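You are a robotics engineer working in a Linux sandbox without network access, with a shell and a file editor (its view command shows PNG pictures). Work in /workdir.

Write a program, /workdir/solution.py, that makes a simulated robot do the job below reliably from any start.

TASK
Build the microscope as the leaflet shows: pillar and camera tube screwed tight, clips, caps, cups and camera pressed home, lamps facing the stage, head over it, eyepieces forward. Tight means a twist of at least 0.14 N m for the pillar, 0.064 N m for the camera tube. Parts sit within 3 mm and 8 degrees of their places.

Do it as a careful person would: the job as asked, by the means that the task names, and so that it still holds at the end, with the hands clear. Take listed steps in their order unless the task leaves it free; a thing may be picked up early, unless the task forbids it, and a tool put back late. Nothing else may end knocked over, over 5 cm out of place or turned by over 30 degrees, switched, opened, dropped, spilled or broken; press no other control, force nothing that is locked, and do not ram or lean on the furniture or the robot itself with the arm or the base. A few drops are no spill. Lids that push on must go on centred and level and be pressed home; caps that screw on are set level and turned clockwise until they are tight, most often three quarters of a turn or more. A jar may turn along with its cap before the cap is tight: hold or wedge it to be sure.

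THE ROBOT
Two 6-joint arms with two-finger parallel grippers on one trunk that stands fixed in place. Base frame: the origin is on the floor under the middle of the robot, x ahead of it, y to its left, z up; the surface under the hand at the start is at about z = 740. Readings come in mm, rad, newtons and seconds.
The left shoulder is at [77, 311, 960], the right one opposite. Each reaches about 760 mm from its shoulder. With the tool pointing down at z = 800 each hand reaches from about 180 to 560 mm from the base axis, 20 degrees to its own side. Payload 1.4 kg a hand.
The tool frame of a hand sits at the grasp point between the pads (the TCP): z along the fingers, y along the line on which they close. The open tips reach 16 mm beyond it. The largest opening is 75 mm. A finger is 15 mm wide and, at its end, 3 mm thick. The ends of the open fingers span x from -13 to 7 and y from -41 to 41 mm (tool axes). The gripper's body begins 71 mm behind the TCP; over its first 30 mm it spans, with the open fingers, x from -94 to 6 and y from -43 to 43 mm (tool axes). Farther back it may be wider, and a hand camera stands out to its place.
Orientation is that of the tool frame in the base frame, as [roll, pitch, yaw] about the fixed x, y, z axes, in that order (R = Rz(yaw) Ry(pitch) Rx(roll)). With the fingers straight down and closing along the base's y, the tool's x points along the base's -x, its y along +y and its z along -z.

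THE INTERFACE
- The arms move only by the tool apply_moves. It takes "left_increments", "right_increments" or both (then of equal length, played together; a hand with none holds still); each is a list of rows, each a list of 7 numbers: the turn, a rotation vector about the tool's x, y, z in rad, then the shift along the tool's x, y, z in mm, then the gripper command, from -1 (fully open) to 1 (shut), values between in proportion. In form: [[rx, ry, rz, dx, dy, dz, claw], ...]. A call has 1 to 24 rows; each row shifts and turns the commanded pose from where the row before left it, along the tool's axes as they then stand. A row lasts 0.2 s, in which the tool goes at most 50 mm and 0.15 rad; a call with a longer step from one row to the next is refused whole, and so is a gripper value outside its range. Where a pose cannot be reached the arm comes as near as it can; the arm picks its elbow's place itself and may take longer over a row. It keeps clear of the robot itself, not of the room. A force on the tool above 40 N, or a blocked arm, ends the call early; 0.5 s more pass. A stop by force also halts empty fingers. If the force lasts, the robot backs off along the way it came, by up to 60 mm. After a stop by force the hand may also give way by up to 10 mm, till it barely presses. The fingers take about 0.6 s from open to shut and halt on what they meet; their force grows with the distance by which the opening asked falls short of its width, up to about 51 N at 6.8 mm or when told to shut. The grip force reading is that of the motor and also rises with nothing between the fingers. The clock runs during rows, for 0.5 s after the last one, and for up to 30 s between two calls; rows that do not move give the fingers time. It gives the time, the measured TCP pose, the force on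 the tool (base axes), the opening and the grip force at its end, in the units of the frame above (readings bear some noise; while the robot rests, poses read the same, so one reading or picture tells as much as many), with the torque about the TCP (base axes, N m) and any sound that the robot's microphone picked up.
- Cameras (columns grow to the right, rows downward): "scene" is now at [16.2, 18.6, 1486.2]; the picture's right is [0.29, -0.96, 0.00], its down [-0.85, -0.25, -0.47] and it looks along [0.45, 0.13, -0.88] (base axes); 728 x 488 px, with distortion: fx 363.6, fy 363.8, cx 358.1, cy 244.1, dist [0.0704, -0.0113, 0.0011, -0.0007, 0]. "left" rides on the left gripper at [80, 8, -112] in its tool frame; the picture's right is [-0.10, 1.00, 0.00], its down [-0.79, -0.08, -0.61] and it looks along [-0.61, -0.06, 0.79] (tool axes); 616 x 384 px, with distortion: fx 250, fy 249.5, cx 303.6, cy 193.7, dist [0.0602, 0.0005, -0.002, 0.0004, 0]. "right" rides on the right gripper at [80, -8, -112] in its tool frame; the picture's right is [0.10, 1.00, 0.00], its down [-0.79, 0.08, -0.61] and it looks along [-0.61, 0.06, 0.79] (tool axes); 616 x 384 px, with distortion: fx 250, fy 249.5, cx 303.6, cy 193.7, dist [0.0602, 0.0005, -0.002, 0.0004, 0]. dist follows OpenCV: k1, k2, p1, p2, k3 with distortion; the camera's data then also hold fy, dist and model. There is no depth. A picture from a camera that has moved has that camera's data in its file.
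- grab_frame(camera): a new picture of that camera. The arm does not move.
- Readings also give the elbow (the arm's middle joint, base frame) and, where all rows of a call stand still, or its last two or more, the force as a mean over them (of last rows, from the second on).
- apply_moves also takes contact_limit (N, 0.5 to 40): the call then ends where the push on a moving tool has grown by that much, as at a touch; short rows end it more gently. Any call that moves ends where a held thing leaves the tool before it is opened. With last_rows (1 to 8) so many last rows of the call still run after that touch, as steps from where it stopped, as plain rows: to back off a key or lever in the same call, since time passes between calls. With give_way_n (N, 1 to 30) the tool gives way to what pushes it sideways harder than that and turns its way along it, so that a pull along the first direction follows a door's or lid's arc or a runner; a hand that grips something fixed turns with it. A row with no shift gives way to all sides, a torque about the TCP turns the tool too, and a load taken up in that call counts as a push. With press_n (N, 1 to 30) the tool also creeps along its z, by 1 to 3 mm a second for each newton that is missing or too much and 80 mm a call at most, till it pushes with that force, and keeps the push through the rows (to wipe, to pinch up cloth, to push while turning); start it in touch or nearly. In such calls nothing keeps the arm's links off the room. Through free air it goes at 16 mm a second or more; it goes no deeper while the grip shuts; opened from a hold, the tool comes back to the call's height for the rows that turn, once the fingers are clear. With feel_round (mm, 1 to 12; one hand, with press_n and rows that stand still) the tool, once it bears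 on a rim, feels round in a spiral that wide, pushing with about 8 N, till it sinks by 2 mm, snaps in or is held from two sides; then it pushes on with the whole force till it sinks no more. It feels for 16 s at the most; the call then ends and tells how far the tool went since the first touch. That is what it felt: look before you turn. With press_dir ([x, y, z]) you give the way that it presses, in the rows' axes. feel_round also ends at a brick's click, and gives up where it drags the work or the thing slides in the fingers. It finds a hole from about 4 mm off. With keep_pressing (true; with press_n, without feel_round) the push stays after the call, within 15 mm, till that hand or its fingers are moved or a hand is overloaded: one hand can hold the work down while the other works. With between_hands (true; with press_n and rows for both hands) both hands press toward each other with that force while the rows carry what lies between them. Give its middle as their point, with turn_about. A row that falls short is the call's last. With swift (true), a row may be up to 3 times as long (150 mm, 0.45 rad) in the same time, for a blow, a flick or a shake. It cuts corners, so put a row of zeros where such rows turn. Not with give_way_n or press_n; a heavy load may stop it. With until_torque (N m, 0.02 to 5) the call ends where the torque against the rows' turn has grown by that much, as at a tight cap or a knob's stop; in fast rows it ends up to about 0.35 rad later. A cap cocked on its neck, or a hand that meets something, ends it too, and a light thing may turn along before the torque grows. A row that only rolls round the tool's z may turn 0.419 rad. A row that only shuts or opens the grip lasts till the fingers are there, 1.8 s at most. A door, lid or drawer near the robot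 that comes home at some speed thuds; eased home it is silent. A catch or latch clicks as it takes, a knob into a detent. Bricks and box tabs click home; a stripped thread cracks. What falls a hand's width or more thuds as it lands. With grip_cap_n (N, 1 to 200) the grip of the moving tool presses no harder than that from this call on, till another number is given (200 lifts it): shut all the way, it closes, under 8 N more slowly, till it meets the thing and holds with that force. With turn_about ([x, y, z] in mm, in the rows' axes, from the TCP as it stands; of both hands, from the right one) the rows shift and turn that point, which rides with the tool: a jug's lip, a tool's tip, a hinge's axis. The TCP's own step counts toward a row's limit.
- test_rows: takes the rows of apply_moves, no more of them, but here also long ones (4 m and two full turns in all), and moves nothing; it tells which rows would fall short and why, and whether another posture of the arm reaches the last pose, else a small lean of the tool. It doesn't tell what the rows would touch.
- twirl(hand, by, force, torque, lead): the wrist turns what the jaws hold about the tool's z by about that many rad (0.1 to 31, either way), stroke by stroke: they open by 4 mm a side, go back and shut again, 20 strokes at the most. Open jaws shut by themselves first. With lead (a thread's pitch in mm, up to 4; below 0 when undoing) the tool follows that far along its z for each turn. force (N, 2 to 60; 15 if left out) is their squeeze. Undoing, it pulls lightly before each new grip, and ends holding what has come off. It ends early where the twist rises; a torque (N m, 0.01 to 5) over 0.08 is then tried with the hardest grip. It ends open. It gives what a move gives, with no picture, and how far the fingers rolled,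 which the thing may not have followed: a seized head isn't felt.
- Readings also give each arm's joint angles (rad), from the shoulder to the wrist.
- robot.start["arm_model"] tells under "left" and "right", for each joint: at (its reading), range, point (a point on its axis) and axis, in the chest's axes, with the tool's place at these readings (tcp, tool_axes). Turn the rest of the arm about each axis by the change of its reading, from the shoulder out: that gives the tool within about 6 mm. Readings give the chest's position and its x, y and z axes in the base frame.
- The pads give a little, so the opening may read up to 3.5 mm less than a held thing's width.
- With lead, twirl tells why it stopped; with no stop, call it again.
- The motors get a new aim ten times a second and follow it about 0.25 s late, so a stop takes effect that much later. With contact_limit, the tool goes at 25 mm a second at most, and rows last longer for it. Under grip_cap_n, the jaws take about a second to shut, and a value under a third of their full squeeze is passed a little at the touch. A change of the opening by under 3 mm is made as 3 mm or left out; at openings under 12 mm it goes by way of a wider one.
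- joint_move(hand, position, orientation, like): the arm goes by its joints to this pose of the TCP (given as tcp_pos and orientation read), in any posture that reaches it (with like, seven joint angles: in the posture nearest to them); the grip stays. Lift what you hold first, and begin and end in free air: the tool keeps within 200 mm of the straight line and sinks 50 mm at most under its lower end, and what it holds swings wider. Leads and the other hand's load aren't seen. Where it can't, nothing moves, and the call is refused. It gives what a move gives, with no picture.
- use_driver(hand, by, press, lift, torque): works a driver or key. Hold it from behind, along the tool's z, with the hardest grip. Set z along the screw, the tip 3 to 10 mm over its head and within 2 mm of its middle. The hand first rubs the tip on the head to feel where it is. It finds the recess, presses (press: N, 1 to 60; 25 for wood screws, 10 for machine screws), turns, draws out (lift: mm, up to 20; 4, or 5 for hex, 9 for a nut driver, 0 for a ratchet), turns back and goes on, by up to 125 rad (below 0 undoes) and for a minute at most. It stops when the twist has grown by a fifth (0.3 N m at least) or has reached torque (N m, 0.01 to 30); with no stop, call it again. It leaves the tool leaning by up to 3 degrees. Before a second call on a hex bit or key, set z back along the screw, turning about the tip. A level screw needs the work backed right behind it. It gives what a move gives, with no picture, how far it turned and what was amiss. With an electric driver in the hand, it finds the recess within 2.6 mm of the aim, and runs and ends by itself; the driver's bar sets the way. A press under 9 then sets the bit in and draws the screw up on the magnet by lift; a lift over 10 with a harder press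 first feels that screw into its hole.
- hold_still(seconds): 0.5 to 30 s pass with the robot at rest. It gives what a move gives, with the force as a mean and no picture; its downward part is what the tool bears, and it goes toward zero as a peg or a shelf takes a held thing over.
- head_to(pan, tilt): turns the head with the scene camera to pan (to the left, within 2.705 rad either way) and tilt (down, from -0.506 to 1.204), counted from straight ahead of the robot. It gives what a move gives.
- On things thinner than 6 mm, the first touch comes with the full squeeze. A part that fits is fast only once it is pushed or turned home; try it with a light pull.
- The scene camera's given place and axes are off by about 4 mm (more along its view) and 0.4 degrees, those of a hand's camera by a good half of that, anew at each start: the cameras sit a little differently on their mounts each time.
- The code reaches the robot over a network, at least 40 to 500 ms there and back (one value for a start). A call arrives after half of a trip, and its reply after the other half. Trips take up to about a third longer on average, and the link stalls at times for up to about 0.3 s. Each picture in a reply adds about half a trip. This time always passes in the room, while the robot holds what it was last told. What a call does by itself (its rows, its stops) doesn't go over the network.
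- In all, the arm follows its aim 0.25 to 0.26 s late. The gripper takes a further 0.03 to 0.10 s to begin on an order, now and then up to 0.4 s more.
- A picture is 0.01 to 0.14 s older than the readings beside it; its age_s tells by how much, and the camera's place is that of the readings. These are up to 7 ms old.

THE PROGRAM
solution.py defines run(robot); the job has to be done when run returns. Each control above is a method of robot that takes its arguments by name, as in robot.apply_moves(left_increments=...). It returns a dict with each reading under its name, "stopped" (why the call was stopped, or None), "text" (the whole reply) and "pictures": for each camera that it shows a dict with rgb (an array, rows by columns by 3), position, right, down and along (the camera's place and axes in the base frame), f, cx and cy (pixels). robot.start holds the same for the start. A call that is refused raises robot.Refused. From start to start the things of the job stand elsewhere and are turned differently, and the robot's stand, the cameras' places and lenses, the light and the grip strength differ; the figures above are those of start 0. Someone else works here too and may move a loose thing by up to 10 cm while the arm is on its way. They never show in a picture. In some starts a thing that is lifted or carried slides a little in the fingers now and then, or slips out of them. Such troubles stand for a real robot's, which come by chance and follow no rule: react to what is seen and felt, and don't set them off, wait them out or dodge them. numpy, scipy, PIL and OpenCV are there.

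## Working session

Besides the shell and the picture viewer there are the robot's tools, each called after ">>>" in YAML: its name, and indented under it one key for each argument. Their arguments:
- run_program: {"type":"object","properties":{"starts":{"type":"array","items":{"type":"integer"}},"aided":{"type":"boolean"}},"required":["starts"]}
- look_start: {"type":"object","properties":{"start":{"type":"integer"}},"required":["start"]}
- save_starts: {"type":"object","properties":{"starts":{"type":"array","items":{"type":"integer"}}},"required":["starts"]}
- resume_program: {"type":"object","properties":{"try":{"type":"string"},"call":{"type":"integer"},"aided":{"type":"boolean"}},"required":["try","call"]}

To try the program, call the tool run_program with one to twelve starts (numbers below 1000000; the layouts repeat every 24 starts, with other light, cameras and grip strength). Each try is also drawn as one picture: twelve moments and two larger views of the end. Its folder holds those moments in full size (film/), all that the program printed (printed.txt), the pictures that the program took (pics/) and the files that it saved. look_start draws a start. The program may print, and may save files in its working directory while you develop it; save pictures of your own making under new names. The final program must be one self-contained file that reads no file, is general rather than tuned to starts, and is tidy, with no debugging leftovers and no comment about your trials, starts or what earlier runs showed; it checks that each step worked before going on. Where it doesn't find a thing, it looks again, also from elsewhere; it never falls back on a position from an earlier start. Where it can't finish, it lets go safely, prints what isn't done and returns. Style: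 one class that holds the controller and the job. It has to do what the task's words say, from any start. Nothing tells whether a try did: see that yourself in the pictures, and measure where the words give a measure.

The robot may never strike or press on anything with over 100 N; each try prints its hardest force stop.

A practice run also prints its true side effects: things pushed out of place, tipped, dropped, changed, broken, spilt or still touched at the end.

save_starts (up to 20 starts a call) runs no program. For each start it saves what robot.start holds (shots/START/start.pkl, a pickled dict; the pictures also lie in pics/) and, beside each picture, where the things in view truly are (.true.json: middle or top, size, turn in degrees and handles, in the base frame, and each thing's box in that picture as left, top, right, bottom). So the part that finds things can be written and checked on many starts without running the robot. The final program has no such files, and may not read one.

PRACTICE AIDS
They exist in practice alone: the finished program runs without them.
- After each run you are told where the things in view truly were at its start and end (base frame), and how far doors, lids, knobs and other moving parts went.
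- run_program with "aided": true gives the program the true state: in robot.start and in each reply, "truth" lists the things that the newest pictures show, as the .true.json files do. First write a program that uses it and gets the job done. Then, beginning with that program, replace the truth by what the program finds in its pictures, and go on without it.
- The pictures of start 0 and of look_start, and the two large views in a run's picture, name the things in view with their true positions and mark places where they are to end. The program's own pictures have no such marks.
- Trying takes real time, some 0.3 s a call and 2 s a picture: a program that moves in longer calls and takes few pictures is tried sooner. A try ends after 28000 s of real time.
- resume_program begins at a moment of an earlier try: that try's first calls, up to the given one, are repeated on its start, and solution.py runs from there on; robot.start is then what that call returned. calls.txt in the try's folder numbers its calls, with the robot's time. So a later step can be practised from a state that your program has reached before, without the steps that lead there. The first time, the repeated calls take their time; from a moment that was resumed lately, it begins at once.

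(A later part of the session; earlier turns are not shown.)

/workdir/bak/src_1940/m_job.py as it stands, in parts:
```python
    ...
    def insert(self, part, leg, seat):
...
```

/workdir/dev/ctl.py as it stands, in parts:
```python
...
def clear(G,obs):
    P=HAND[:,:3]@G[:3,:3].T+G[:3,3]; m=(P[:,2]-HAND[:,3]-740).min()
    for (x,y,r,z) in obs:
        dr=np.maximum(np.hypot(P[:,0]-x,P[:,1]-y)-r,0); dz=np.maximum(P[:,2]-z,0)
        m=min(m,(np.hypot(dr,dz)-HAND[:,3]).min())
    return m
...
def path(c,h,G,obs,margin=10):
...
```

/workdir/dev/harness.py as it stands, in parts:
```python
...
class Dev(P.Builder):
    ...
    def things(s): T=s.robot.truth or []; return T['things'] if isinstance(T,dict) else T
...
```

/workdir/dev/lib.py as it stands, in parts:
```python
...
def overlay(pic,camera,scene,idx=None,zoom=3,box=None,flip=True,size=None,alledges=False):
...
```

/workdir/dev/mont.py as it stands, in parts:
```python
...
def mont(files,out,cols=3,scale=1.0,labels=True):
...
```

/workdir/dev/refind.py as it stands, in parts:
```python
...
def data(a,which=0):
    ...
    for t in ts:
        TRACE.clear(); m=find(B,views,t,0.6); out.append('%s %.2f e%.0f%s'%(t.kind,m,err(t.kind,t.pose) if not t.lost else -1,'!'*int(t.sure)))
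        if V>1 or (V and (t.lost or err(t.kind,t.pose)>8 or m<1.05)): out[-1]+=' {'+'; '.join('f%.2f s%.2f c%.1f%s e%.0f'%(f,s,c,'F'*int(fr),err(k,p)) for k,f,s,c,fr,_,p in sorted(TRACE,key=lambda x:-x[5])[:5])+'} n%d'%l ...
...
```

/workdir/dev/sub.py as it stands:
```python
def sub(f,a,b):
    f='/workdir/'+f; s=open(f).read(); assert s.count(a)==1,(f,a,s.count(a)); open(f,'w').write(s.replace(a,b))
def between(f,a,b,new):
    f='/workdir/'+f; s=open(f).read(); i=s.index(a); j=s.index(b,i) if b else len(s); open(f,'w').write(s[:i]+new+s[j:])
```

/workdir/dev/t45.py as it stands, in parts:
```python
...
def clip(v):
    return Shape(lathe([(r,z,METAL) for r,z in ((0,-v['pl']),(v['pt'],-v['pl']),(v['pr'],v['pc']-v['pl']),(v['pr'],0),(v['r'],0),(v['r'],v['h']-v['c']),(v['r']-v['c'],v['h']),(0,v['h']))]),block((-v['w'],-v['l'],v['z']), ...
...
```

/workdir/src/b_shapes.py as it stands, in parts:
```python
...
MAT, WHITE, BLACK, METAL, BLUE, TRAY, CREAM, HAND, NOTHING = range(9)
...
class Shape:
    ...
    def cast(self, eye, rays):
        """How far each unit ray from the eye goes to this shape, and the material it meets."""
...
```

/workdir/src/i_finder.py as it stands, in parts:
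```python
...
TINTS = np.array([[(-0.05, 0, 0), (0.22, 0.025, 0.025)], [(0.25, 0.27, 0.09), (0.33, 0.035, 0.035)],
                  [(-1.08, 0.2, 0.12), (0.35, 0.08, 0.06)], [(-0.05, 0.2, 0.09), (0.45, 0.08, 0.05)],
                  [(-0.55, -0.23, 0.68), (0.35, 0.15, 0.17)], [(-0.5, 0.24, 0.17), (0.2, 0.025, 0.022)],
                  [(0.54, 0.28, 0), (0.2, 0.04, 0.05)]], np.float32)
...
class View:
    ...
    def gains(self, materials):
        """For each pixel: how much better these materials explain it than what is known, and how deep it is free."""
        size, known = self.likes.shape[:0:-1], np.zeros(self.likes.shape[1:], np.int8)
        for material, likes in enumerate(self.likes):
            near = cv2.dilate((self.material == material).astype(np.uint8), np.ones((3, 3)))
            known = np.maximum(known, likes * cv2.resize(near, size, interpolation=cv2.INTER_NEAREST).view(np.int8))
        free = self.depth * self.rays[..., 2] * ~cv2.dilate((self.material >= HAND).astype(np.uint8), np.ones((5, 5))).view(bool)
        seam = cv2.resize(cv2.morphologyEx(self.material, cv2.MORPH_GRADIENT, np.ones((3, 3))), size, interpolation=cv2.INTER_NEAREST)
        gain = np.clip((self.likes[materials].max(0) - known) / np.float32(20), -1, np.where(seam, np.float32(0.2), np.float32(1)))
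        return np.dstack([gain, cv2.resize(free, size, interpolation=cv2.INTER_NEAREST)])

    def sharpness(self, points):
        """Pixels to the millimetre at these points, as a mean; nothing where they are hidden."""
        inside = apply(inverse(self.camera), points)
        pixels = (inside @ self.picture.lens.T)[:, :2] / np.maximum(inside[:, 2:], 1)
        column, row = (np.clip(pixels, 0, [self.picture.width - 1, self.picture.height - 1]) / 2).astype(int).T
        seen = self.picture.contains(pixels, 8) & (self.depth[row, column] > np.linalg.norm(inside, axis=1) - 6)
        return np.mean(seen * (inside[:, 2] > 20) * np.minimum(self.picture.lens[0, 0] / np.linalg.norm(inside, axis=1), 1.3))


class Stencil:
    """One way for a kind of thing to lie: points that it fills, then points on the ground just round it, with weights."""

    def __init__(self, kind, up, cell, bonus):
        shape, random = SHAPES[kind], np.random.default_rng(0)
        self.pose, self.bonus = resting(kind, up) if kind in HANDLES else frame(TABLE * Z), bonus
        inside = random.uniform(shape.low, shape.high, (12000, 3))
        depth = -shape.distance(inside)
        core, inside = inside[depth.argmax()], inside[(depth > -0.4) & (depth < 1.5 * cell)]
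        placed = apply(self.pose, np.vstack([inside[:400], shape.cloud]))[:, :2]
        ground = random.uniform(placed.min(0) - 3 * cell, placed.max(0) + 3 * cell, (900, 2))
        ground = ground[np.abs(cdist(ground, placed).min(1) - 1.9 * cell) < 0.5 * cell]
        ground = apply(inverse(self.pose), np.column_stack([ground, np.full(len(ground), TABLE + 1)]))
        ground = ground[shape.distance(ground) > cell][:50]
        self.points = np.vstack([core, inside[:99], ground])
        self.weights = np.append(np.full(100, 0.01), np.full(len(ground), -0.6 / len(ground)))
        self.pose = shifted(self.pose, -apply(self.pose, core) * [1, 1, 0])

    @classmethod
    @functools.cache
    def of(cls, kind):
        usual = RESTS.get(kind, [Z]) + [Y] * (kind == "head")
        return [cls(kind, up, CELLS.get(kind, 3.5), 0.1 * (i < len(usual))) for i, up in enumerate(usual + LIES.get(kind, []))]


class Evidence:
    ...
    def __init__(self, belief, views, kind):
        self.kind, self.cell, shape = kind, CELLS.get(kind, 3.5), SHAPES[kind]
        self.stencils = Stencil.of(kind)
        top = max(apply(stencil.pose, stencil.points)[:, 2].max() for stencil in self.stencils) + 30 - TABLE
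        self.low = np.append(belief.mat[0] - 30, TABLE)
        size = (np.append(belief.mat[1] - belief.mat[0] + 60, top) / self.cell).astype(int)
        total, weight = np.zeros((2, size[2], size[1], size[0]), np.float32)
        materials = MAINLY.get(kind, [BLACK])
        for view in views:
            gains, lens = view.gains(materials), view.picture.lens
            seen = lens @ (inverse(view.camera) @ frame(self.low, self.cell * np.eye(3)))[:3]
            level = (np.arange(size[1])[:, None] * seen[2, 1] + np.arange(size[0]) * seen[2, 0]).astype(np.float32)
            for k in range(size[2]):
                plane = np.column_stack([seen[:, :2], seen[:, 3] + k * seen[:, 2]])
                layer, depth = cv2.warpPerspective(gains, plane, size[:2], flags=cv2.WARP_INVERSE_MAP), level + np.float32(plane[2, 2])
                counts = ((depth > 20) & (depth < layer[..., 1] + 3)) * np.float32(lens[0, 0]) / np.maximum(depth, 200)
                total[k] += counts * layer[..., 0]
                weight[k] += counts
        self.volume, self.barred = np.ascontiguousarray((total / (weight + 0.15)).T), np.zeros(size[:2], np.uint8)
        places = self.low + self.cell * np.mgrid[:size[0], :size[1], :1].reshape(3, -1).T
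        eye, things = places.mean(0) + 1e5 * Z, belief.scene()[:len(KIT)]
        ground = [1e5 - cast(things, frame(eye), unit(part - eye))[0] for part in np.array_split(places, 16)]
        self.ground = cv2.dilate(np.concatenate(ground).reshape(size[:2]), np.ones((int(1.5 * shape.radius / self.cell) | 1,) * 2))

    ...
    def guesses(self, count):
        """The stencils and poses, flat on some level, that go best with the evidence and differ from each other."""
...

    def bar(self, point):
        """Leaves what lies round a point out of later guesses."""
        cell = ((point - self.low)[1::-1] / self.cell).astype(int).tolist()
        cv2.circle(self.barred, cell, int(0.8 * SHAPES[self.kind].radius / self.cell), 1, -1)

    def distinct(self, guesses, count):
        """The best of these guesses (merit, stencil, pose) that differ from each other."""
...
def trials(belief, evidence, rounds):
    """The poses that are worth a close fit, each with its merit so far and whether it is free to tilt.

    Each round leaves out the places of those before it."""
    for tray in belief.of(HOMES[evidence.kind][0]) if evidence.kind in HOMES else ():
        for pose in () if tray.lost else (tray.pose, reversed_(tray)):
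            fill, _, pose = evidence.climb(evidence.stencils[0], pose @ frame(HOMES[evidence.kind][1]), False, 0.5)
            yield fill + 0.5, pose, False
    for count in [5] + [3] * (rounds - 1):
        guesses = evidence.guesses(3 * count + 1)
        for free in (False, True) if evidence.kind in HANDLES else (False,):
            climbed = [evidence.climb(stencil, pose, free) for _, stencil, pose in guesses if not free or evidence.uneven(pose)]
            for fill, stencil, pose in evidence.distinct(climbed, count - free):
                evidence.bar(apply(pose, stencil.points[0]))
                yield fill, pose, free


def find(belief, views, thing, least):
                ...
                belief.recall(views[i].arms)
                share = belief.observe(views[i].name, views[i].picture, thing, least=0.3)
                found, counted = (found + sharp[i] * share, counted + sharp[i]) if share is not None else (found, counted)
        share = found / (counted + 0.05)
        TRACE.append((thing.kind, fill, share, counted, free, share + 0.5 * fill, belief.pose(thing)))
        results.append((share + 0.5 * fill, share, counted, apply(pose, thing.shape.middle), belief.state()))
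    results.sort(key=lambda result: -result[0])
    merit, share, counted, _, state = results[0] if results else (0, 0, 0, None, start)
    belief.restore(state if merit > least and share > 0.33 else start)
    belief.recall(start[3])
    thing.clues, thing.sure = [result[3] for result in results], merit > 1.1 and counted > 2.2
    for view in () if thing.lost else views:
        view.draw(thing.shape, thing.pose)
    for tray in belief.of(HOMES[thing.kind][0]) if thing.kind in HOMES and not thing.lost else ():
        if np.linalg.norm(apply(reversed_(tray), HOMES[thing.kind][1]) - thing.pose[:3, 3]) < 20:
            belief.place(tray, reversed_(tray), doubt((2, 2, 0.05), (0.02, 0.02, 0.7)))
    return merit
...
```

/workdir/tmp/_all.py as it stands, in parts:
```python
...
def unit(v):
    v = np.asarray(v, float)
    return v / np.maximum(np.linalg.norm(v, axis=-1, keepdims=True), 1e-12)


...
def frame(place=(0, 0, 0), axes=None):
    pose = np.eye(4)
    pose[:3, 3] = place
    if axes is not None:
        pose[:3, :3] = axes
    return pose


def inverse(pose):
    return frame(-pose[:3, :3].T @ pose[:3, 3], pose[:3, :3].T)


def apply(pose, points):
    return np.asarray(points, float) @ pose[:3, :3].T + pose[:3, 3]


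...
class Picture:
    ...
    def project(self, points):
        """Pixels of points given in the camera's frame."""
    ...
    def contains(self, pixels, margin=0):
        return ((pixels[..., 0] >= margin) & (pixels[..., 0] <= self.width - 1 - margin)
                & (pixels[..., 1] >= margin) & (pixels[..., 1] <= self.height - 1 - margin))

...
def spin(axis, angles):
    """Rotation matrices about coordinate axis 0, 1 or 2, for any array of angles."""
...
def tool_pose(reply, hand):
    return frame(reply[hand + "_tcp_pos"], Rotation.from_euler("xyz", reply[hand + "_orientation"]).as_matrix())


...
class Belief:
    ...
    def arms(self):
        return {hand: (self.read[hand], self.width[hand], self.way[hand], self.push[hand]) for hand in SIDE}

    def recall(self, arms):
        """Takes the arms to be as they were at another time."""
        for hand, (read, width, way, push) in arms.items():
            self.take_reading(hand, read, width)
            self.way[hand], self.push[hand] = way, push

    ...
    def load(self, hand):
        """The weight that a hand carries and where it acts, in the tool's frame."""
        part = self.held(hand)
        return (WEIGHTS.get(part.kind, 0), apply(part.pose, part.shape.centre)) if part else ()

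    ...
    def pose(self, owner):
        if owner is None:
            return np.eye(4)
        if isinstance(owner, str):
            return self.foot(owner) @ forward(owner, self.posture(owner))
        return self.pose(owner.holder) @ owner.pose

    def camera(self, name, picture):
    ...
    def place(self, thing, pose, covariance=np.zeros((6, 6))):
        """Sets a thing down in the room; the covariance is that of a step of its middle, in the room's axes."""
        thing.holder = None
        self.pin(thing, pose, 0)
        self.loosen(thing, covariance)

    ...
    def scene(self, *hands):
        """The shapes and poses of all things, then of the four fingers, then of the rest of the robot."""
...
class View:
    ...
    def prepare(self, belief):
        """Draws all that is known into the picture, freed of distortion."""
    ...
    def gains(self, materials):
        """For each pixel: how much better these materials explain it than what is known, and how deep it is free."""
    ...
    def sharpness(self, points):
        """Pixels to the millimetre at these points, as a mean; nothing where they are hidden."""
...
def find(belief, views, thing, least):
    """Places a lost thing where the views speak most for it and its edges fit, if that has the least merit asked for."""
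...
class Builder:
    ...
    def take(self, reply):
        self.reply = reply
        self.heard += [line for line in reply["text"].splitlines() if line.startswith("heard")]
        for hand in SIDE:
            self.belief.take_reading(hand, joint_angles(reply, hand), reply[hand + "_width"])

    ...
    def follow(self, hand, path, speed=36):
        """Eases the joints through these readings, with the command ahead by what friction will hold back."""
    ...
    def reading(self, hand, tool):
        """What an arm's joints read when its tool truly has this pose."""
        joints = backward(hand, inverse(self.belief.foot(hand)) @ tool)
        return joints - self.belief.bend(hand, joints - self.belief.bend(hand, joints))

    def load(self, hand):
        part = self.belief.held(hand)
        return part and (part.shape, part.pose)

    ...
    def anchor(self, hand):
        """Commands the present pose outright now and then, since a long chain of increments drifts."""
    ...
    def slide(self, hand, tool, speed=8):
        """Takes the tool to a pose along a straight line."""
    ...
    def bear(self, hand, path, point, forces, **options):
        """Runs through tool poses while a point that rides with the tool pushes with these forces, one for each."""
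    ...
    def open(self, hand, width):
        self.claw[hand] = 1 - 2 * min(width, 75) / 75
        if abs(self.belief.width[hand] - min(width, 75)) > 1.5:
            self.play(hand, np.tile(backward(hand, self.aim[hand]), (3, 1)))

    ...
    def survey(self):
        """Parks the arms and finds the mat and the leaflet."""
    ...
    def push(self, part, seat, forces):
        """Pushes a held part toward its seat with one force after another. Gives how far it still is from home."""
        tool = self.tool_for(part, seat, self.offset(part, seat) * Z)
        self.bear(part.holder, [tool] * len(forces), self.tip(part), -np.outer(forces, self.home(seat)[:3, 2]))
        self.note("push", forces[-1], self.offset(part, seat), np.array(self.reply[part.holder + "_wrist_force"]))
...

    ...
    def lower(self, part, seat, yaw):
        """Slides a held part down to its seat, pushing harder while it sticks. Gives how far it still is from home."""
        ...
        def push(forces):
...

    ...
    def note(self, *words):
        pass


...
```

```bash
cd /workdir/dev; export OMP_NUM_THREADS=1; cat > t50.py <<'EOF'
from refind import *
ims=[]
for a in sys.argv[2:]:
    B,views,T=data(a); b=B.things[1]; off=apply(B.pose(b),b.shape.middle)-[c for k,c,x in T if k=='base'][-1]; off[2]=0
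    k=sys.argv[1]; ts=B.of(k); arms=B.arms()
    for t in ts: B.place(t,NOWHERE)
    for v in views: v.prepare(B)
    B.recall(arms); find(B,views,ts[0],0.9); TRACE.clear(); find(B,views,ts[1],0.7)
    tr=[c+off for kk,c,x in T if kk==k]; spots=[max(tr,key=lambda c:np.linalg.norm(c-ts[0].pose[:3,3]))]
    for x in sorted(TRACE,key=lambda x:-x[1]):
        c=apply(x[6],SHAPES[k].middle)
        if min(np.linalg.norm(c-s) for s in spots)>45 and len(spots)<4: spots.append(c)
    print(a,np.round(spots).tolist(),b.pose[:3,3].round())
    for c in spots:
        sh=[v.sharpness(c[None]+[[0,0,8]]) for v in views]
        v=views[np.argsort(sh)[::-1][1]]; m=apply(inverse(v.camera),c); u=v.picture.project(m); r=45*v.picture.lens[0,0]/m[2]
        im=overlay(v.picture,v.camera,B.scene(),[],zoom=95/r,box=(u[0]-r,u[1]-r,u[0]+r,u[1]+r),flip=False); ims.append(im)
        g=v.gains([METAL])[...,0]; u=(v.picture.lens@m)[:2]/m[2]; M=np.array([[95/r,0,95-u[0]*95/r],[0,95/r,95-u[1]*95/r]])
        ims.append(cv2.cvtColor(cv2.warpAffine((g*127+128).astype(np.uint8),M,(190,190)),cv2.COLOR_GRAY2BGR))
mont(ims,'/workdir/tmp/m.png',8)
EOF
python t50.py clip 033_start6 033_start18 033_start12
```

```text
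033_start6 [[400.0, 478.0, 750.0], [524.0, 129.0, 747.0], [611.0, 351.0, 752.0], [920.0, 536.0, 745.0]] [536.  41. 740.]
033_start18 [[456.0, 422.0, 749.0], [444.0, 212.0, 749.0], [516.0, 218.0, 747.0], [719.0, 429.0, 749.0]] [549. 132. 740.]
033_start12 [[346.0, 333.0, 750.0], [516.0, 387.0, 761.0], [593.0, 352.0, 749.0], [550.0, 204.0, 744.0]] [479. 106. 740.]
```

View /workdir/tmp/m.png

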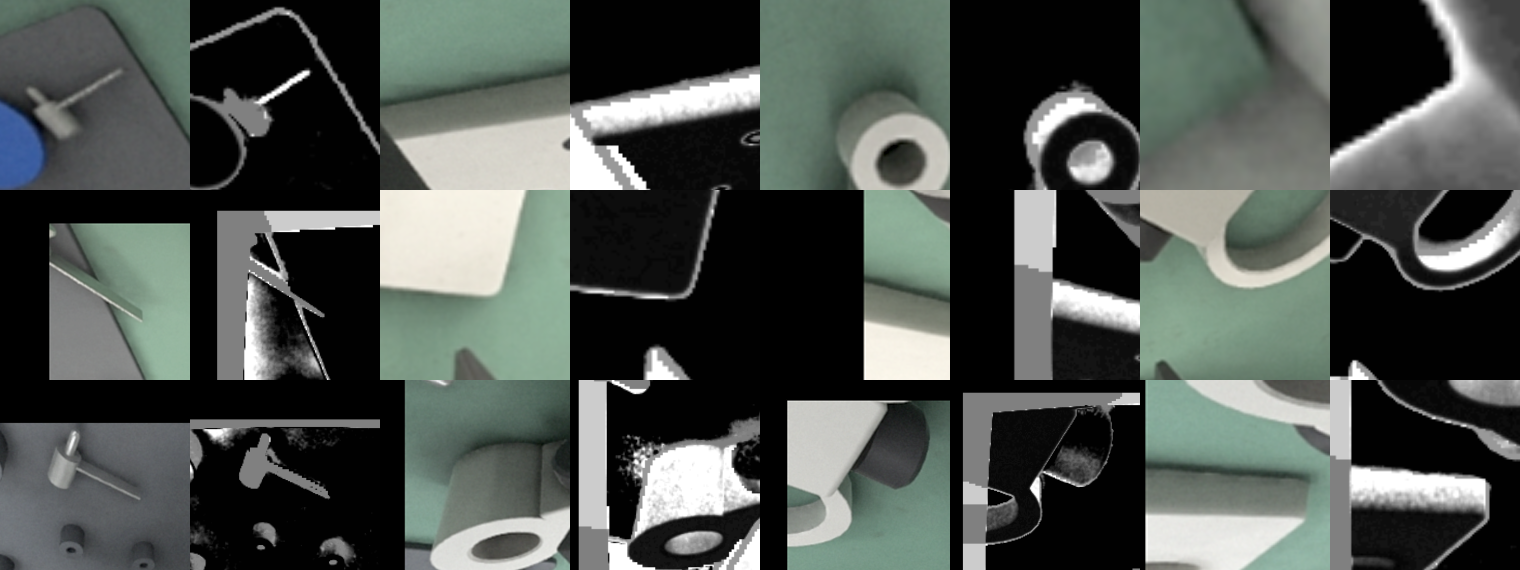

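```bash
cd /workdir/dev; export OMP_NUM_THREADS=1; python - <<'EOF'
from sub import *
f='src/i_finder.py'
sub(f,'''        for material, likes in enumerate(self.likes):
            near = cv2.dilate((self.material == material).astype(np.uint8), np.ones((3, 3)))
''','''        rise = cv2.morphologyEx(self.depth * (self.rays @ self.camera[2, :3]), cv2.MORPH_GRADIENT, np.ones((3, 3)))
        shaded = (self.material == WHITE) & (rise > 2 * self.depth / self.picture.lens[0, 0])
        for material, likes in enumerate(self.likes):
            near = cv2.dilate(((self.material == material) | (shaded & (material == METAL))).astype(np.uint8), np.ones((3, 3)))
''')
EOF
(python refind.py clip 033_start4 033_start6 033_start8 > ../tmp/r1.txt 2>&1 &); python refind.py clip 033_start12 033_start18;  python refind.py head,clip 033_start16; cat ../tmp/r1.txt; python - <<'EOF'
from refind import *
B,views,T=data('033_start16'); t=B.of('head')[0]; B.place(t,NOWHERE); arms=B.arms()
for v in views: v.prepare(B)
B.recall(arms); find(B,views,t,0.6); print(t.pose.round(2),[x for k,c,x in T if k=='head'][-1])
c=apply(t.pose,t.shape.middle); sh=[v.sharpness(apply(t.pose,t.shape.sparse)) for v in views]; ims=[]
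for i in np.argsort(sh)[::-1][:4]:
    v=views[i]; B.recall(v.arms); C=B.camera(v.name,v.picture)[0]; m=apply(inverse(C),c); u=v.picture.project(m); r=100*v.picture.lens[0,0]/m[2]
    ims.append(overlay(v.picture,C,B.scene(),[B.things.index(t)],zoom=190/r,box=(u[0]-r,u[1]-r,u[0]+r,u[1]+r),flip=False))
mont(ims,'/workdir/tmp/m.png',4)
EOF
```

```text
033_start12 29 clip 1.20 e3! | clip 1.10 e2! 10s
033_start18 35 clip 1.29 e4! | clip 1.00 e4 {f0.61 s0.69 c4.7 e4; f0.65 s0.66 c4.7F e5; f0.63 s0.60 c4.8 e5; f0.63 s0.57 c4.8F e7; f0.46 s0.42 c1.2F e439} n24 12s
033_start16 23 head 0.83 e3 {f0.99 s0.34 c3.0F e3; f1.00 s0.27 c2.2F e3; f1.06 s0.23 c1.7 e17; f0.99 s0.25 c1.8 e4; f1.00 s0.22 c1.8F e11} n9 | clip 1.04 e3 {f0.74 s0.67 c3.7 e3; f0.75 s0.64 c3.7F e5; f0.71 s0.66 c3.7F e4; f0.76 s0.58 c3.7 e5; f0.69 s0.44 c3.6F e17} n24 | clip 0.71 e22 {f0.46 s0.48 c2.4F e22; f0.49 s0.43 c2.4F e51; f0.53 s0.32 c0.9 e555; f0.45 s0.36 c2.3F e36; f0.66 s0.23 c0.5 e489} n21 12s
033_start4 27 clip 1.14 e2! | clip 1.09 e4 10s
033_start6 25 clip 1.26 e2! | clip 0.88 e38 {f0.52 s0.62 c2.9F e38; f0.55 s0.48 c2.7 e36; f0.61 s0.30 c1.4 e516; f0.58 s0.30 c1.1 e525; f0.44 s0.35 c3.0F e416} n21 9s
033_start8 25 clip 0.99 e4 {f0.91 s0.53 c5.5 e4; f0.86 s0.54 c5.6 e5; f0.78 s0.57 c3.7F e5; f0.70 s0.44 c3.3 e6; f0.81 s0.29 c2.6F e18} n24 | clip 0.96 e5 {f0.78 s0.57 c3.7F e5; f0.70 s0.45 c3.3 e6; f0.51 s0.42 c4.0F e5; f0.54 s0.38 c3.9 e6; f0.43 s0.39 c1.0F e581} n21 10s
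[[   0.51   -0.49    0.71  739.73]
 [   0.63   -0.35   -0.69 -162.17]
 [   0.59    0.8     0.13  780.81]
 [   0.      0.      0.      1.  ]] {'name': 'microscope head', 'centre': [745.0, -190.0, 782.0], 'size': [90.0, 102.0, 123.0], 'yaw': -136.0, 'tilt': 90, 'foot_top_z': [724.0, 841.0]}
```

View /workdir/tmp/m.png

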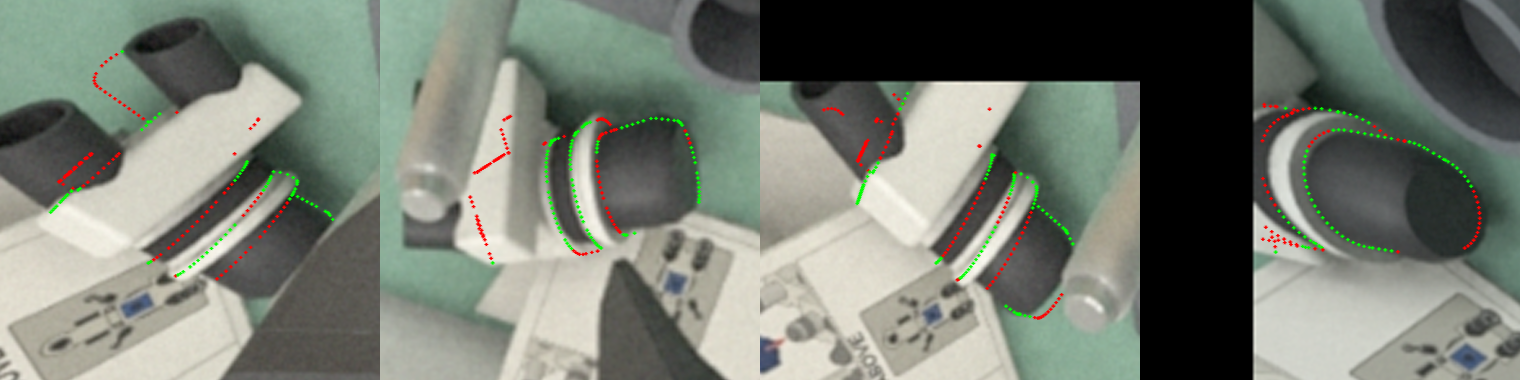

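```bash
cd /workdir/dev; export OMP_NUM_THREADS=1; python - <<'EOF'
from sub import *
f='src/i_finder.py'
between(f,'''    def sharpness(self, points):''','''class Stencil''','''    def sight(self, points):
        """For points of the room: where they are for the camera, their pixels, and whether nothing known hides them."""
        inside = apply(inverse(self.camera), points)
        pixels = (inside @ self.picture.lens.T)[:, :2] / np.maximum(inside[:, 2:], 1)
        column, row = np.clip(pixels, 0, [self.picture.width - 1, self.picture.height - 1]).astype(int).T
        free = self.depth[row // 2, column // 2] > np.linalg.norm(inside, axis=1) - 6
        return inside, (row, column), self.picture.contains(pixels, 8) & free & (inside[:, 2] > 20)

    def sharpness(self, points):
        """Pixels to the millimetre at these points, as a mean; nothing where they are hidden."""
        inside, _, seen = self.sight(points)
        return np.mean(seen * np.minimum(self.picture.lens[0, 0] / np.linalg.norm(inside, axis=1), 1.3))

    def agreement(self, shape, pose):
        """How well the picture has the colours of a shape at a pose, from -1 to 1."""
        inner, eye = shape.middle + 0.92 * (shape.sparse - shape.middle), apply(inverse(pose), self.camera[:3, 3])
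        material, (_, pixels, seen) = shape.cast(eye, unit(inner - eye))[1], self.sight(apply(pose, inner))
        seen &= material < len(TINTS)
        likes = self.likes[:, pixels[0][seen], pixels[1][seen]]
        likes[WHITE] = np.maximum(likes[WHITE], likes[METAL] - 15)
        return np.clip((likes[material[seen], np.arange(seen.sum())] - 24) / 11, -1, 1).sum() / (seen.sum() + 5)


''')
sub(f,'''        self.stencils = Stencil.of(kind)
''','''        self.stencils, self.views = Stencil.of(kind), views
''')
sub(f,'''    def bar(self''','''    def coloured(self, guess):
        """A guess at the head with its merit amended by the colours, since it has much the same outline in many poses."""
        (merit, stencil, pose), shape = guess, SHAPES[self.kind]
        if self.kind == "head":
            sharp = np.array([view.sharpness(apply(pose, shape.sparse[::4])) for view in self.views])
            best = np.argsort(sharp)[-5:]
            merit += 0.8 * (sharp[best] @ [self.views[i].agreement(shape, pose) for i in best] / (sharp[best].sum() + 0.05) - 0.7)
        return merit, stencil, pose

    def bar(self''')
sub(f,'''        guesses = evidence.guesses(3 * count + 1)
''','''        guesses = evidence.distinct(map(evidence.coloured, evidence.guesses(90)), 3 * count + 1)
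''')
sub(f,'''            for fill, stencil, pose in evidence.distinct(climbed, count - free):''','''            for fill, stencil, pose in evidence.distinct(map(evidence.coloured, climbed), count - free):''')
sub('dev/refind.py',"B,views,T=data(a); b=B.things[1]; off","B,views,T=data(a.split(':')[0],int((a+':0').split(':')[1])); b=B.things[1]; off")
sub('dev/refind.py',"""out.append('%s %.2f e%.0f%s'%(t.kind,m,""","""out.append(str(t.pose[2,:3].round(2))+'%s %.2f e%.0f%s'%(t.kind,m,""")
EOF
grep -n "def cast" -A14 ../src/b_shapes.py | tail -18; grep -n "MAT, \|NOTHING" ../src/b_shapes.py | head -4; (python refind.py head 033_start0 033_start1 033_start2 033_start3 033_start6 033_start8 033_start13 > ../tmp/r1.txt 2>&1 &);  V=2 python refind.py head 033_start16 033_start4:-1 033_start12:-1; python refind.py head 033_start4 033_start12 033_start17 033_start18; cat ../tmp/r1.txt
```

```text
122:    def cast(self, eye, rays):
123-        """How far each unit ray from the eye goes to this shape, and the material it meets."""
124-        depth, material = np.full(len(rays), np.inf), np.full(len(rays), NOTHING)
125-        gap = self.middle - eye
126-        ahead = rays @ gap
127-        near = np.flatnonzero((gap @ gap - ahead ** 2 < self.radius ** 2) & (ahead > -self.radius))
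128-        if not len(near):
129-            return depth, material
130-        rays, hits, kinds = rays[near], [], []
131-        with np.errstate(all="ignore"):
132-            if len(self.cones):
133-                start, axis = eye - self.cones[:, :3], self.cones[:, 3:6]
134-                r0, z0, r1, z1, kind = self.cones[:, 6:].T
135-                height, climb = (start * axis).sum(1), rays @ axis.T
136-                a, b, c = 1 - climb ** 2, rays @ start.T - height * climb, (start ** 2).sum(1) - height ** 2
3:MAT, WHITE, BLACK, METAL, BLUE, TRAY, CREAM, HAND, NOTHING = range(9)
124:        depth, material = np.full(len(rays), np.inf), np.full(len(rays), NOTHING)
033_start16 23 [-0.95 -0.31  0.01]head 1.13 e3! {f0.80 s0.73 c2.9 e3; f0.61 s0.73 c2.9F e2; f0.64 s0.59 c2.9 e21; f0.64 s0.43 c2.9F e30; f0.75 s0.32 c3.0F e5} n9 7s
033_start4:-1 21 [0. 0. 1.]head 0.46 e-1 {f0.45 s0.23 c1.9 e32; f0.45 s0.18 c1.8 e27; f0.45 s0.17 c1.9 e31; f0.46 s0.14 c1.8 e19; f0.49 s0.11 c2.0 e33} n5 5s
033_start12:-1 21 [ 0.   -0.59 -0.81]head 1.17 e5! {f0.88 s0.73 c5.7F e5; f0.56 s0.23 c1.9 e10; f0.55 s0.16 c1.9 e23; f0.46 s0.16 c1.8 e13; f0.39 s0.16 c2.0 e19} n6 5s
033_start4 27 [0.01 0.01 1.  ]head 1.31 e1! 5s
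033_start12 29 [-0.  0.  1.]head 1.24 e1! 6s
033_start17 27 [-0.  0.  1.]head 1.27 e70! {f1.07 s0.74 c4.7 e70} n1 6s
033_start18 35 [-0.02 -0.13  0.99]head 1.16 e2! 8s
033_start0 25 [ 0.03 -0.09  1.  ]head 1.03 e2 {f0.90 s0.58 c3.7 e2; f0.71 s0.47 c3.7F e4; f0.75 s0.35 c3.8F e19; f0.75 s0.25 c1.5 e13; f0.67 s0.27 c1.6F e9} n9 7s
033_start1 27 [0.   0.01 1.  ]head 1.30 e4! 5s
033_start2 25 [-0.    0.01  1.  ]head 1.22 e2! 6s
033_start3 29 [-0.    0.01  1.  ]head 1.24 e1! 6s
033_start6 25 [0.   0.88 0.48]head 1.31 e4! 5s
033_start8 25 [-0.  0.  1.]head 1.34 e4! 5s
033_start13 31 [-0.01  0.01  1.  ]head 1.31 e3! 6s
```

```bash
cd /workdir; python - <<'EOF'
import sys; sys.path.insert(0,'dev')
from sub import *
sub('src/i_finder.py','merit > least and share > 0.33 else start','merit > least and share > (0.45 if thing.kind == "clip" else 0.33) else start')
EOF
for s in 4 13 3 1; do echo == $s; grep -B2 "arm was blocked" runs/033_start$s/log.txt | cut -c1-170 | head -16; grep -B1 -A1 "snap" runs/033_start$s/log.txt | grep "push\|stamped" | cut -c1-120 | head -6; done
```

```text
== 4
337 push 9 [-0.4  4.1  1.5] [-2.8  0.6 12.4]
338 push 12 [ 0.1  3.9 -0.5] [-10.    3.9  15.4]
   STOP 339 stopped in row 3 (left hand): the arm was blocked; the commanded pose is now the measured one
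--
353 stamped 6 [2.5 -2.0 1.5|-0.5 -0.9 0.0] [ 1.4 -0.8  4.8]
354 stamped 9 [3.5 -5.5 -1.5|-1.1 -1.9 -0.2] [-1.8  2.   9.8]
   STOP 355 stopped in row 3 (left hand): the arm was blocked (hand on something outside); the commanded pose is now the measured one
--
387 stamped 6 [3.8 -2.6 -0.5|-0.7 -1.2 0.1] [-0.6 -0.7  5.8]
388 stamped 9 [5.8 -3.6 -0.6|-1.2 -2.2 0.1] [ 3.5 -3.4  7.8]
   STOP 389 stopped in row 3 (left hand): the arm was blocked (hand on something outside); the commanded pose is now the measured one
--
408 stamped 6 [6.9 -2.8 1.5|-0.8 -1.9 -0.2] [-5.8  2.8  8. ]
409 stamped 9 [7.2 -3.2 0.9|-1.0 -2.2 -0.3] [ 3.  -0.9  9.8]
   STOP 410 stopped in row 3 (left hand): the arm was blocked (hand on something outside); the commanded pose is now the measured one
--
1246 push 6 [-0.9 -0.8  1.9] [-4.5 -2.   6.4]
1247 push 9 [-0.7 -1.   1.9] [-1.9 -1.   9.8]
== 13
524 push 9 [-1.5 -0.6  0.3] [-3.7 -1.8 11. ]
525 push 12 [-1.5 -1.3 -0.1] [-1.8 -1.6 14.7]
868 push 9 [2.2 1.6 0.8] [-3.3  1.6 10.3]
869 push 12 [1.7 1.5 0.1] [ 1.2 -0.3 11.7]
1332 push 9 [1.7 0.1 1.2] [-1.6  1.3  9.9]
1333 push 12 [ 1.5 -0.2  0.8] [-4.3  0.1 14.3]
== 3
383 push 12 [-1.5 -0.   1.1] [-1.8 -2.2 10.9]
384 push 15 [-1.7  0.3  1.6] [-1.3 -0.3 14.7]
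   STOP 385 stopped in row 3 (right hand): the arm was blocked (hand on something outside); the commanded pose is now the measured one
180 push 12 [1.8 1.5 0.8] [-1.8  0.6 11.8]
181 push 15 [ 1.7  1.7 -1. ] [-0.6 -0.1 13.5]
404 stamped 12 [-1.1 -2.2 -2.1|-0.4 0.3 -0.0] [-1.7  2.2 12.4]
405 stamped 15 [-1.0 -2.6 -2.9|-0.5 0.3 -0.0] [ 0.5 -0.6 17.8]
1231 push 6 [-1.3 -0.2  1.2] [-1.9 -1.2  9.3]
1232 push 9 [-1.4 -0.8  0.2] [-5.8 -3.4  8.3]
== 1
190 push 12 [-0.   0.7 -2. ] [-4.6  1.9 14.6]
191 push 15 [-0.   0.7 -3.9] [-2.7 -0.4 17.1]
324 push 9 [-1.4 -1.3 -1.4] [-5.2  1.3 12.6]
325 push 12 [-1.1 -1.7 -2.9] [-4.7  1.  14.3]
1106 push 6 [1.7 0.6 1.8] [-0.4 -0.7 10. ]
1107 push 9 [ 1.2  0.2 -0.7] [-4.2  1.5  9.7]
```

```bash
cd /workdir; python - <<'EOF'
import json,glob
f=sorted(glob.glob('shots/1/pics/*scene*.true.json')+glob.glob('shots/1/*scene*.true.json')); print(f)
T=json.load(open(f[0])); T=T['things'] if isinstance(T,dict) else T
for x in T: print(x['name'],x.get('centre'),x.get('size'))
EOF
sed -n 350,356p runs/033_start4/joints.txt | head -1; grep "^35[2-5] " runs/033_start4/joints.txt; grep "^38[3-5] " runs/033_start3/joints.txt;  grep "^33[6-9] " runs/033_start4/joints.txt
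```

```text
['shots/1/pics/000_scene.true.json']
microscope base [477.0, 32.0, 760.0] [170.0, 220.0, 41.0]
blue filter [314.0, 437.0, 755.0] [40.0, 40.0, 3.0]
stage plate [314.0, 357.0, 756.0] [60.0, 60.0, 5.0]
spot lamp [406.0, 304.0, 749.0] [17.0, 44.0, 74.0]
spot lamp [217.0, 173.0, 748.0] [17.0, 44.0, 74.0]
spacer sleeve [581.0, 160.0, 775.0] [32.0, 32.0, 70.0]
focus arm [528.0, 301.0, 763.0] [68.0, 161.0, 46.0]
microscope head [501.0, -168.0, 811.0] [90.0, 102.0, 123.0]
eyepiece [292.0, -184.0, 763.0] [29.0, 29.0, 47.0]
eyepiece [290.0, 53.0, 763.0] [29.0, 29.0, 47.0]
stage clip [501.0, 416.0, 745.0] [11.0, 44.0, 23.0]
stage clip [365.0, 263.0, 750.0] [11.0, 44.0, 23.0]
pillar [519.0, -268.0, 824.0] [22.0, 22.0, 158.0]
pillar cap [379.0, -164.0, 748.0] [26.0, 26.0, 16.0]
camera tube [307.0, -98.0, 755.0] [30.0, 30.0, 40.0]
microscope camera [370.0, -222.0, 758.0] [38.0, 38.0, 36.0]
594 l lag [ -0.  -0.  27. -22. -15. -11.] fr [ 4. 18. 10. 10.  7.  7.] tcp [637.1  -0.4 795.9] w 0.0 f [-4.7  1.3  0.7]
352 l lag [ 1. 39. 18. 33.  2.  3.] fr [ 4. 16.  9.  8.  6.  7.] tcp [677.4   1.2 793.7] w 0.0 f [ 0.9 -1.   2.4]
353 l lag [ 1. 60. 34. 84.  4.  2.] fr [ 4. 14.  8.  6.  6.  7.] tcp [679.4   0.3 793.7] w 0.0 f [ 1.4 -0.8  4.8]
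354 l lag [  5.  73.  47. 148.   6.   4.] fr [ 4. 12.  6.  7.  6.  7.] tcp [680.4  -3.2 790.7] w 0.0 f [-1.8  2.   9.8]
355 l lag [-0. -2.  3. -0.  1.  0.] fr [ 4. 18. 10. 11.  6.  7.] tcp [684.3  -3.8 794.9] w 0.0 f [-1.7  1.5  1. ]
383 r lag [  3.  69.  30. 188. -21.   0.] fr [ 4.  7.  5. 10.  8.  7.] tcp [453.2  17.3 785.9] w 9.4 f [-1.8 -2.2 10.9]
384 r lag [ -1.  87.  40. 226. -34.  -4.] fr [ 4.  6.  6. 12.  8.  7.] tcp [453.4  17.3 786.3] w 9.4 f [-1.3 -0.3 14.7]
385 r lag [-0.  1. -0. -1.  1. -1.] fr [ 4. 13.  8. 11.  7.  7.] tcp [452.8  15.8 785. ] w 9.4 f [-0.4 -1.3  3. ]
336 l lag [ 2. 58. 29. 92. -4.  1.] fr [ 4. 13.  7.  6.  6.  7.] tcp [673.9   2.3 781.1] w 9.3 f [-3.   1.2  9.9]
337 l lag [  4.  86.  38. 134.  -5.   4.] fr [ 4. 11.  6.  8.  6.  7.] tcp [673.7   1.4 781.5] w 9.3 f [-2.8  0.6 12.4]
338 l lag [  3. 108.  53. 171.  -9.   6.] fr [ 4.  9.  5. 10.  6.  7.] tcp [673.3   1.7 779.5] w 9.3 f [-10.    3.9  15.4]
339 l lag [-0. -0. -1.  2. -0.  0.] fr [ 4. 17. 10. 11.  6.  7.] tcp [672.3   2.2 780.6] w 9.3 f [-8.2  5.3  5.3]
```

```bash
cd /workdir; : > tmp/crashes; cat > dev/cfg.py <<'EOF'
LIMIT=10
def before(b,P,np,S):
    h='left'; B=b.belief; b.survey(); Z=P.Z
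    def tool(p,tilt): return P.frame(p,P.spin(1,np.pi-tilt*P.DEG))
    def state(tag):
        r=B.read[h]; b.note(tag,'dist',float(np.linalg.norm(b.aim[h][:3,3]-P.tool_pose(b.reply,h)[:3,3])),B.pose(h)[:3,3],np.array(b.reply[h+'_wrist_force']),b.reply['stopped'],[l for l in b.reply['text'].split('\n') if 'press' in l.lower()])
    def approach():
        b.follow(h,[b.reading(h,tool([680,420,800],50))],25); b.anchor(h); b.open(h,0); b.slide(h,tool([680,420,760],50)); b.dip(h,tip(),Z,9); state('touch')
        b.bear(h,[B.pose(h)]*3,tip(),-3*Z); state('3N'); return B.pose(h)
    def tip(): return P.apply(B.pose(h),[2,0,16])
    def guard(f):
        try: f()
        except (P.Trouble,b.robot.Refused) as e: state('TROUBLE %s'%e)
    T=approach()
    def A():
        for f in range(5,24): b.bear(h,[T]*2,tip(),-f*Z); state('A %d'%f)
    guard(A)
    for top in (16,22,28):
        T=approach()
        guard(lambda:(b.bear(h,[T]*16,tip(),-np.outer([*np.linspace(4,top,8),top,top,top,*np.linspace(top,3,6)[1:]],Z)),state('F %d'%top)))
    def press(n,rows,**k):
        d=b.aim[h][:3,:3].T@-Z
        b.take(b.robot.apply_moves(left_increments=[[0,0,0,0,0,0,1]]*rows,press_n=n,press_dir=d.tolist(),**k)); state('P %d'%n); b.note(b.reply['text'][:300].replace('\n',' / '))
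    T=approach()
    guard(lambda:[press(20,24,keep_pressing=True) for _ in range(3)])
    b.aim[h]=P.tool_pose(b.reply,h); b.drift[h]=30
    guard(lambda:b.take(b.robot.joint_move(hand=h,position=[660,420,830],orientation=b.reply['left_orientation'])))
    b.aim[h]=P.frame([660,420,830],b.aim[h][:3,:3]); B.push[h]=np.zeros(6)
    T=approach()
    guard(lambda:(b.bear(h,[T]*4,tip(),-8*Z),state('8N'),press(20,24)))
    raise SystemExit
EOF
```

```text
(no output)
```

>>> run_program:
  starts: [1]
  aided: true

```text
start 1: the program ran to its end; ended at 132 s after 72 calls; force stops 3, the hardest at 40 N; side effects: none; picture: runs/034_start1/film.png
truly, at the start (base frame, mm): microscope base middle [477.0, 32.0, 760.0], turned -85.0 degrees; blue filter middle [314.0, 437.0, 755.0], turned -90.0 degrees; stage plate middle [314.0, 357.0, 756.0], turned -90.0 degrees; spot lamp middle [406.0, 304.0, 749.0], turned -136.0 degrees; spot lamp middle [217.0, 173.0, 748.0], turned -2.0 degrees; spacer sleeve middle [581.0, 160.0, 775.0], turned 168.0 degrees; focus arm middle [528.0, 301.0, 763.0], turned -126.0 degrees; microscope head middle [501.0, -168.0, 811.0], turned -90.0 degrees; eyepiece middle [292.0, -184.0, 763.0], turned 124.0 degrees; eyepiece middle [290.0, 53.0, 763.0], turned -174.0 degrees; stage clip middle [501.0, 416.0, 745.0], turned -33.0 degrees; stage clip middle [365.0, 263.0, 750.0], turned -153.0 degrees; pillar middle [519.0, -268.0, 824.0], turned -90.0 degrees; pillar cap middle [379.0, -164.0, 748.0], turned -174.0 degrees; camera tube middle [307.0, -98.0, 755.0], turned 133.0 degrees; microscope camera middle [370.0, -222.0, 758.0], turned 128.0 degrees
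truly, at the end (base frame, mm): microscope base middle [477.0, 32.0, 760.0], turned -85.0 degrees; blue filter middle [314.0, 437.0, 755.0], turned -90.0 degrees; stage plate middle [314.0, 357.0, 756.0], turned -90.0 degrees; spot lamp middle [406.0, 304.0, 749.0], turned -136.0 degrees; spot lamp middle [217.0, 173.0, 748.0], turned -2.0 degrees; spacer sleeve middle [581.0, 160.0, 775.0], turned 168.0 degrees; focus arm middle [528.0, 301.0, 763.0], turned -126.0 degrees; microscope head middle [501.0, -168.0, 811.0], turned -90.0 degrees; eyepiece middle [292.0, -184.0, 763.0], turned 124.0 degrees; eyepiece middle [290.0, 53.0, 763.0], turned -174.0 degrees; stage clip middle [501.0, 416.0, 745.0], turned -33.0 degrees; stage clip middle [365.0, 263.0, 750.0], turned -153.0 degrees; pillar middle [519.0, -268.0, 824.0], turned -90.0 degrees; pillar cap middle [379.0, -164.0, 748.0], turned -174.0 degrees; camera tube middle [307.0, -98.0, 755.0], turned 133.0 degrees; microscope camera middle [370.0, -222.0, 758.0], turned 128.0 degrees
```

```bash
cd /workdir; cut -c1-330 runs/034_start1/log.txt
```

```text
12 touch dist 29.71 [678.8 419.8 757.4] [-7.8 -1.8  7.5] None ()
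13 3N dist 39.53 [680.2 420.  759.6] [-1.5 -0.8  6.9] None ()
14 A 5 dist 55.76 [680.9 419.8 760. ] [-4.4 -0.7  8.2] None ()
15 A 6 dist 64.93 [681.2 420.  760.5] [-4.2  0.4  7.5] None ()
16 A 7 dist 74.24 [681.2 420.  759.9] [-4.1 -0.6 10.5] None ()
17 A 8 dist 83.21 [681.1 420.5 759.2] [-4.4 -1.4 11.1] None ()
18 A 9 dist 92.56 [681.5 421.2 759.9] [-5.8 -0.6 13.6] None ()
19 A 10 dist 101.55 [681.7 421.3 759.9] [-4.  -0.7 13.8] None ()
20 A 11 dist 110.61 [682.1 421.3 760.1] [-3.3 -0.7 15.3] None ()
21 A 12 dist 119.93 [682.1 421.5 760. ] [-3.   0.1 17.2] None ()
22 A 13 dist 128.93 [682.4 421.5 760.4] [-5.9 -1.2 17.3] None ()
23 A 14 dist 137.60 [682.3 421.8 759.7] [-6.1 -0.4 18.3] None ()
   STOP 24 stopped in row 2 (left hand): the arm was blocked (hand on something outside); the commanded pose is now the measured one
24 TROUBLE the left arm stopped: stopped in row 2 (left hand): the arm was blocked (hand on something outside); the commanded pose is now the measured one dist 0.00 [682.9 421.  761.7] [-0.6 -0.4  1.4] stopped in row 2 (left hand): the arm was blocked (hand on something outside); the commanded pose is now the measured one ()
31 touch dist 28.91 [679.3 421.2 758.5] [-5.2 -0.1  6.1] None ()
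32 3N dist 38.43 [680.4 421.4 760.2] [-2.3 -0.9  6.4] None ()
33 F 16 dist 36.14 [679.7 421.3 759. ] [-6.9 -2.1  5.8] None ()
39 touch dist 29.05 [677.5 419.8 758.6] [-2.4 -0.1  7.3] None ()
40 3N dist 38.11 [678.8 420.2 760.6] [-1.7  0.1  7.5] None ()
   STOP 41 stopped in row 11 (left hand): the arm was blocked (hand on something outside); the commanded pose is now the measured one
41 TROUBLE the left arm stopped: stopped in row 11 (left hand): the arm was blocked (hand on something outside); the commanded pose is now the measured one dist 0.00 [676.2 420.2 758.3] [-7.5 -1.8  3.3] stopped in row 11 (left hand): the arm was blocked (hand on something outside); the commanded pose is now the measured one ()
48 touch dist 31.57 [679.4 421.7 757.9] [-7.7 -1.7  6.6] None ()
49 3N dist 39.25 [681.1 422.1 760.3] [-0.8  0.7  6.2] None ()
   STOP 50 stopped in row 9 (left hand): the arm was blocked (hand on something outside); the commanded pose is now the measured one
50 TROUBLE the left arm stopped: stopped in row 9 (left hand): the arm was blocked (hand on something outside); the commanded pose is now the measured one dist 0.00 [681.9 422.2 759.8] [-7.6 -0.7  4.1] stopped in row 9 (left hand): the arm was blocked (hand on something outside); the commanded pose is now the measured one ()
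57 touch dist 30.01 [679.8 420.4 758.8] [-10.4  -2.7   8. ] None ()
58 3N dist 37.87 [680.5 420.5 760.2] [-5.1 -0.7  6.5] None ()
   STOP 59 stopped in row 16 (left hand): the force on the tool passed its limit at 40 N (the readings are from after the stop); the commanded pose is now the measured one
59 P 20 dist 44.89 [690.2 421.2 762.4] [0.8 0.  2.2] stopped in row 16 (left hand): the force on the tool passed its limit at 40 N (the readings are from after the stop); the commanded pose is now the measured one ()
59 clock: 107.3 / left_tcp_pos: [692.7, 422.5, 768.3] / left_orientation: [-3.136, 0.917, 3.129] / left_wrist_force: [0.8, 0.0, 2.2] / left_mean force: [-15.91, -2.6, 16.14] / left_wrist_torque: [0.03, 0.08, 0.07] / left_width: 0.0 / left_grasp_force: 0.8 / left_joint angles: [-0.232, 1.148, 0.0, 1.148, -0.058, 1.374,
   STOP 60 stopped in row 10 (left hand): the force on the tool passed its limit at 40 N (the readings are from after the stop); the commanded pose is now the measured one
60 P 20 dist 60.29 [709.8 424.7 761.5] [-0.3 -0.5  3.3] stopped in row 10 (left hand): the force on the tool passed its limit at 40 N (the readings are from after the stop); the commanded pose is now the measured one ()
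60 clock: 109.8 / left_tcp_pos: [712.7, 427.1, 769.2] / left_orientation: [3.119, 0.988, 3.105] / left_wrist_force: [-0.3, -0.5, 3.3] / left_mean force: [-11.8, -2.34, 7.93] / left_wrist_torque: [-0.01, 0.06, -0.01] / left_width: 0.0 / left_grasp_force: 0.4 / left_joint angles: [-0.232, 1.21, 0.0, 1.073, -0.115, 1.368
   STOP 61 stopped in row 7 (left hand): the force on the tool passed its limit at 40 N (the readings are from after the stop); the commanded pose is now the measured one
61 P 20 dist 72.14 [722.9 430.8 762.4] [ 5.3  0.9 -0.1] stopped in row 7 (left hand): the force on the tool passed its limit at 40 N (the readings are from after the stop); the commanded pose is now the measured one ()
61 clock: 111.7 / left_tcp_pos: [725.7, 432.4, 769.8] / left_orientation: [3.101, 1.028, 3.091] / left_wrist_force: [5.3, 0.9, -0.1] / left_mean force: [-10.48, -1.88, 5.33] / left_wrist_torque: [-0.02, 0.08, 0.04] / left_width: 0.0 / left_grasp_force: 0.1 / left_joint angles: [-0.237, 1.258, 0.0, 1.0, -0.133, 1.365, 
69 touch dist 27.20 [681.6 422.2 759.5] [-7.5 -0.6  7.1] None ()
70 3N dist 37.88 [681.6 422.3 759.5] [0.9 0.5 5.2] None ()
71 8N dist 83.96 [683.1 422.9 760.6] [-0.9 -0.2 12.1] None ()
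72 P 20 dist 81.55 [683.6 422.6 758.2] [-17.6  -2.3  22.7] None ()
72 clock: 132.4 / left_tcp_pos: [684.3, 422.5, 760.8] / left_orientation: [3.129, 0.89, 3.136] / left_wrist_force: [-17.6, -2.3, 22.7] / left_mean force: [-14.58, -2.28, 19.77] / left_wrist_torque: [-0.02, 0.19, -0.02] / left_width: 0.0 / left_grasp_force: 0.0 / left_joint angles: [-0.227, 1.138, 0.0, 1.183, -0.059, 1
72 == TIME UP
```

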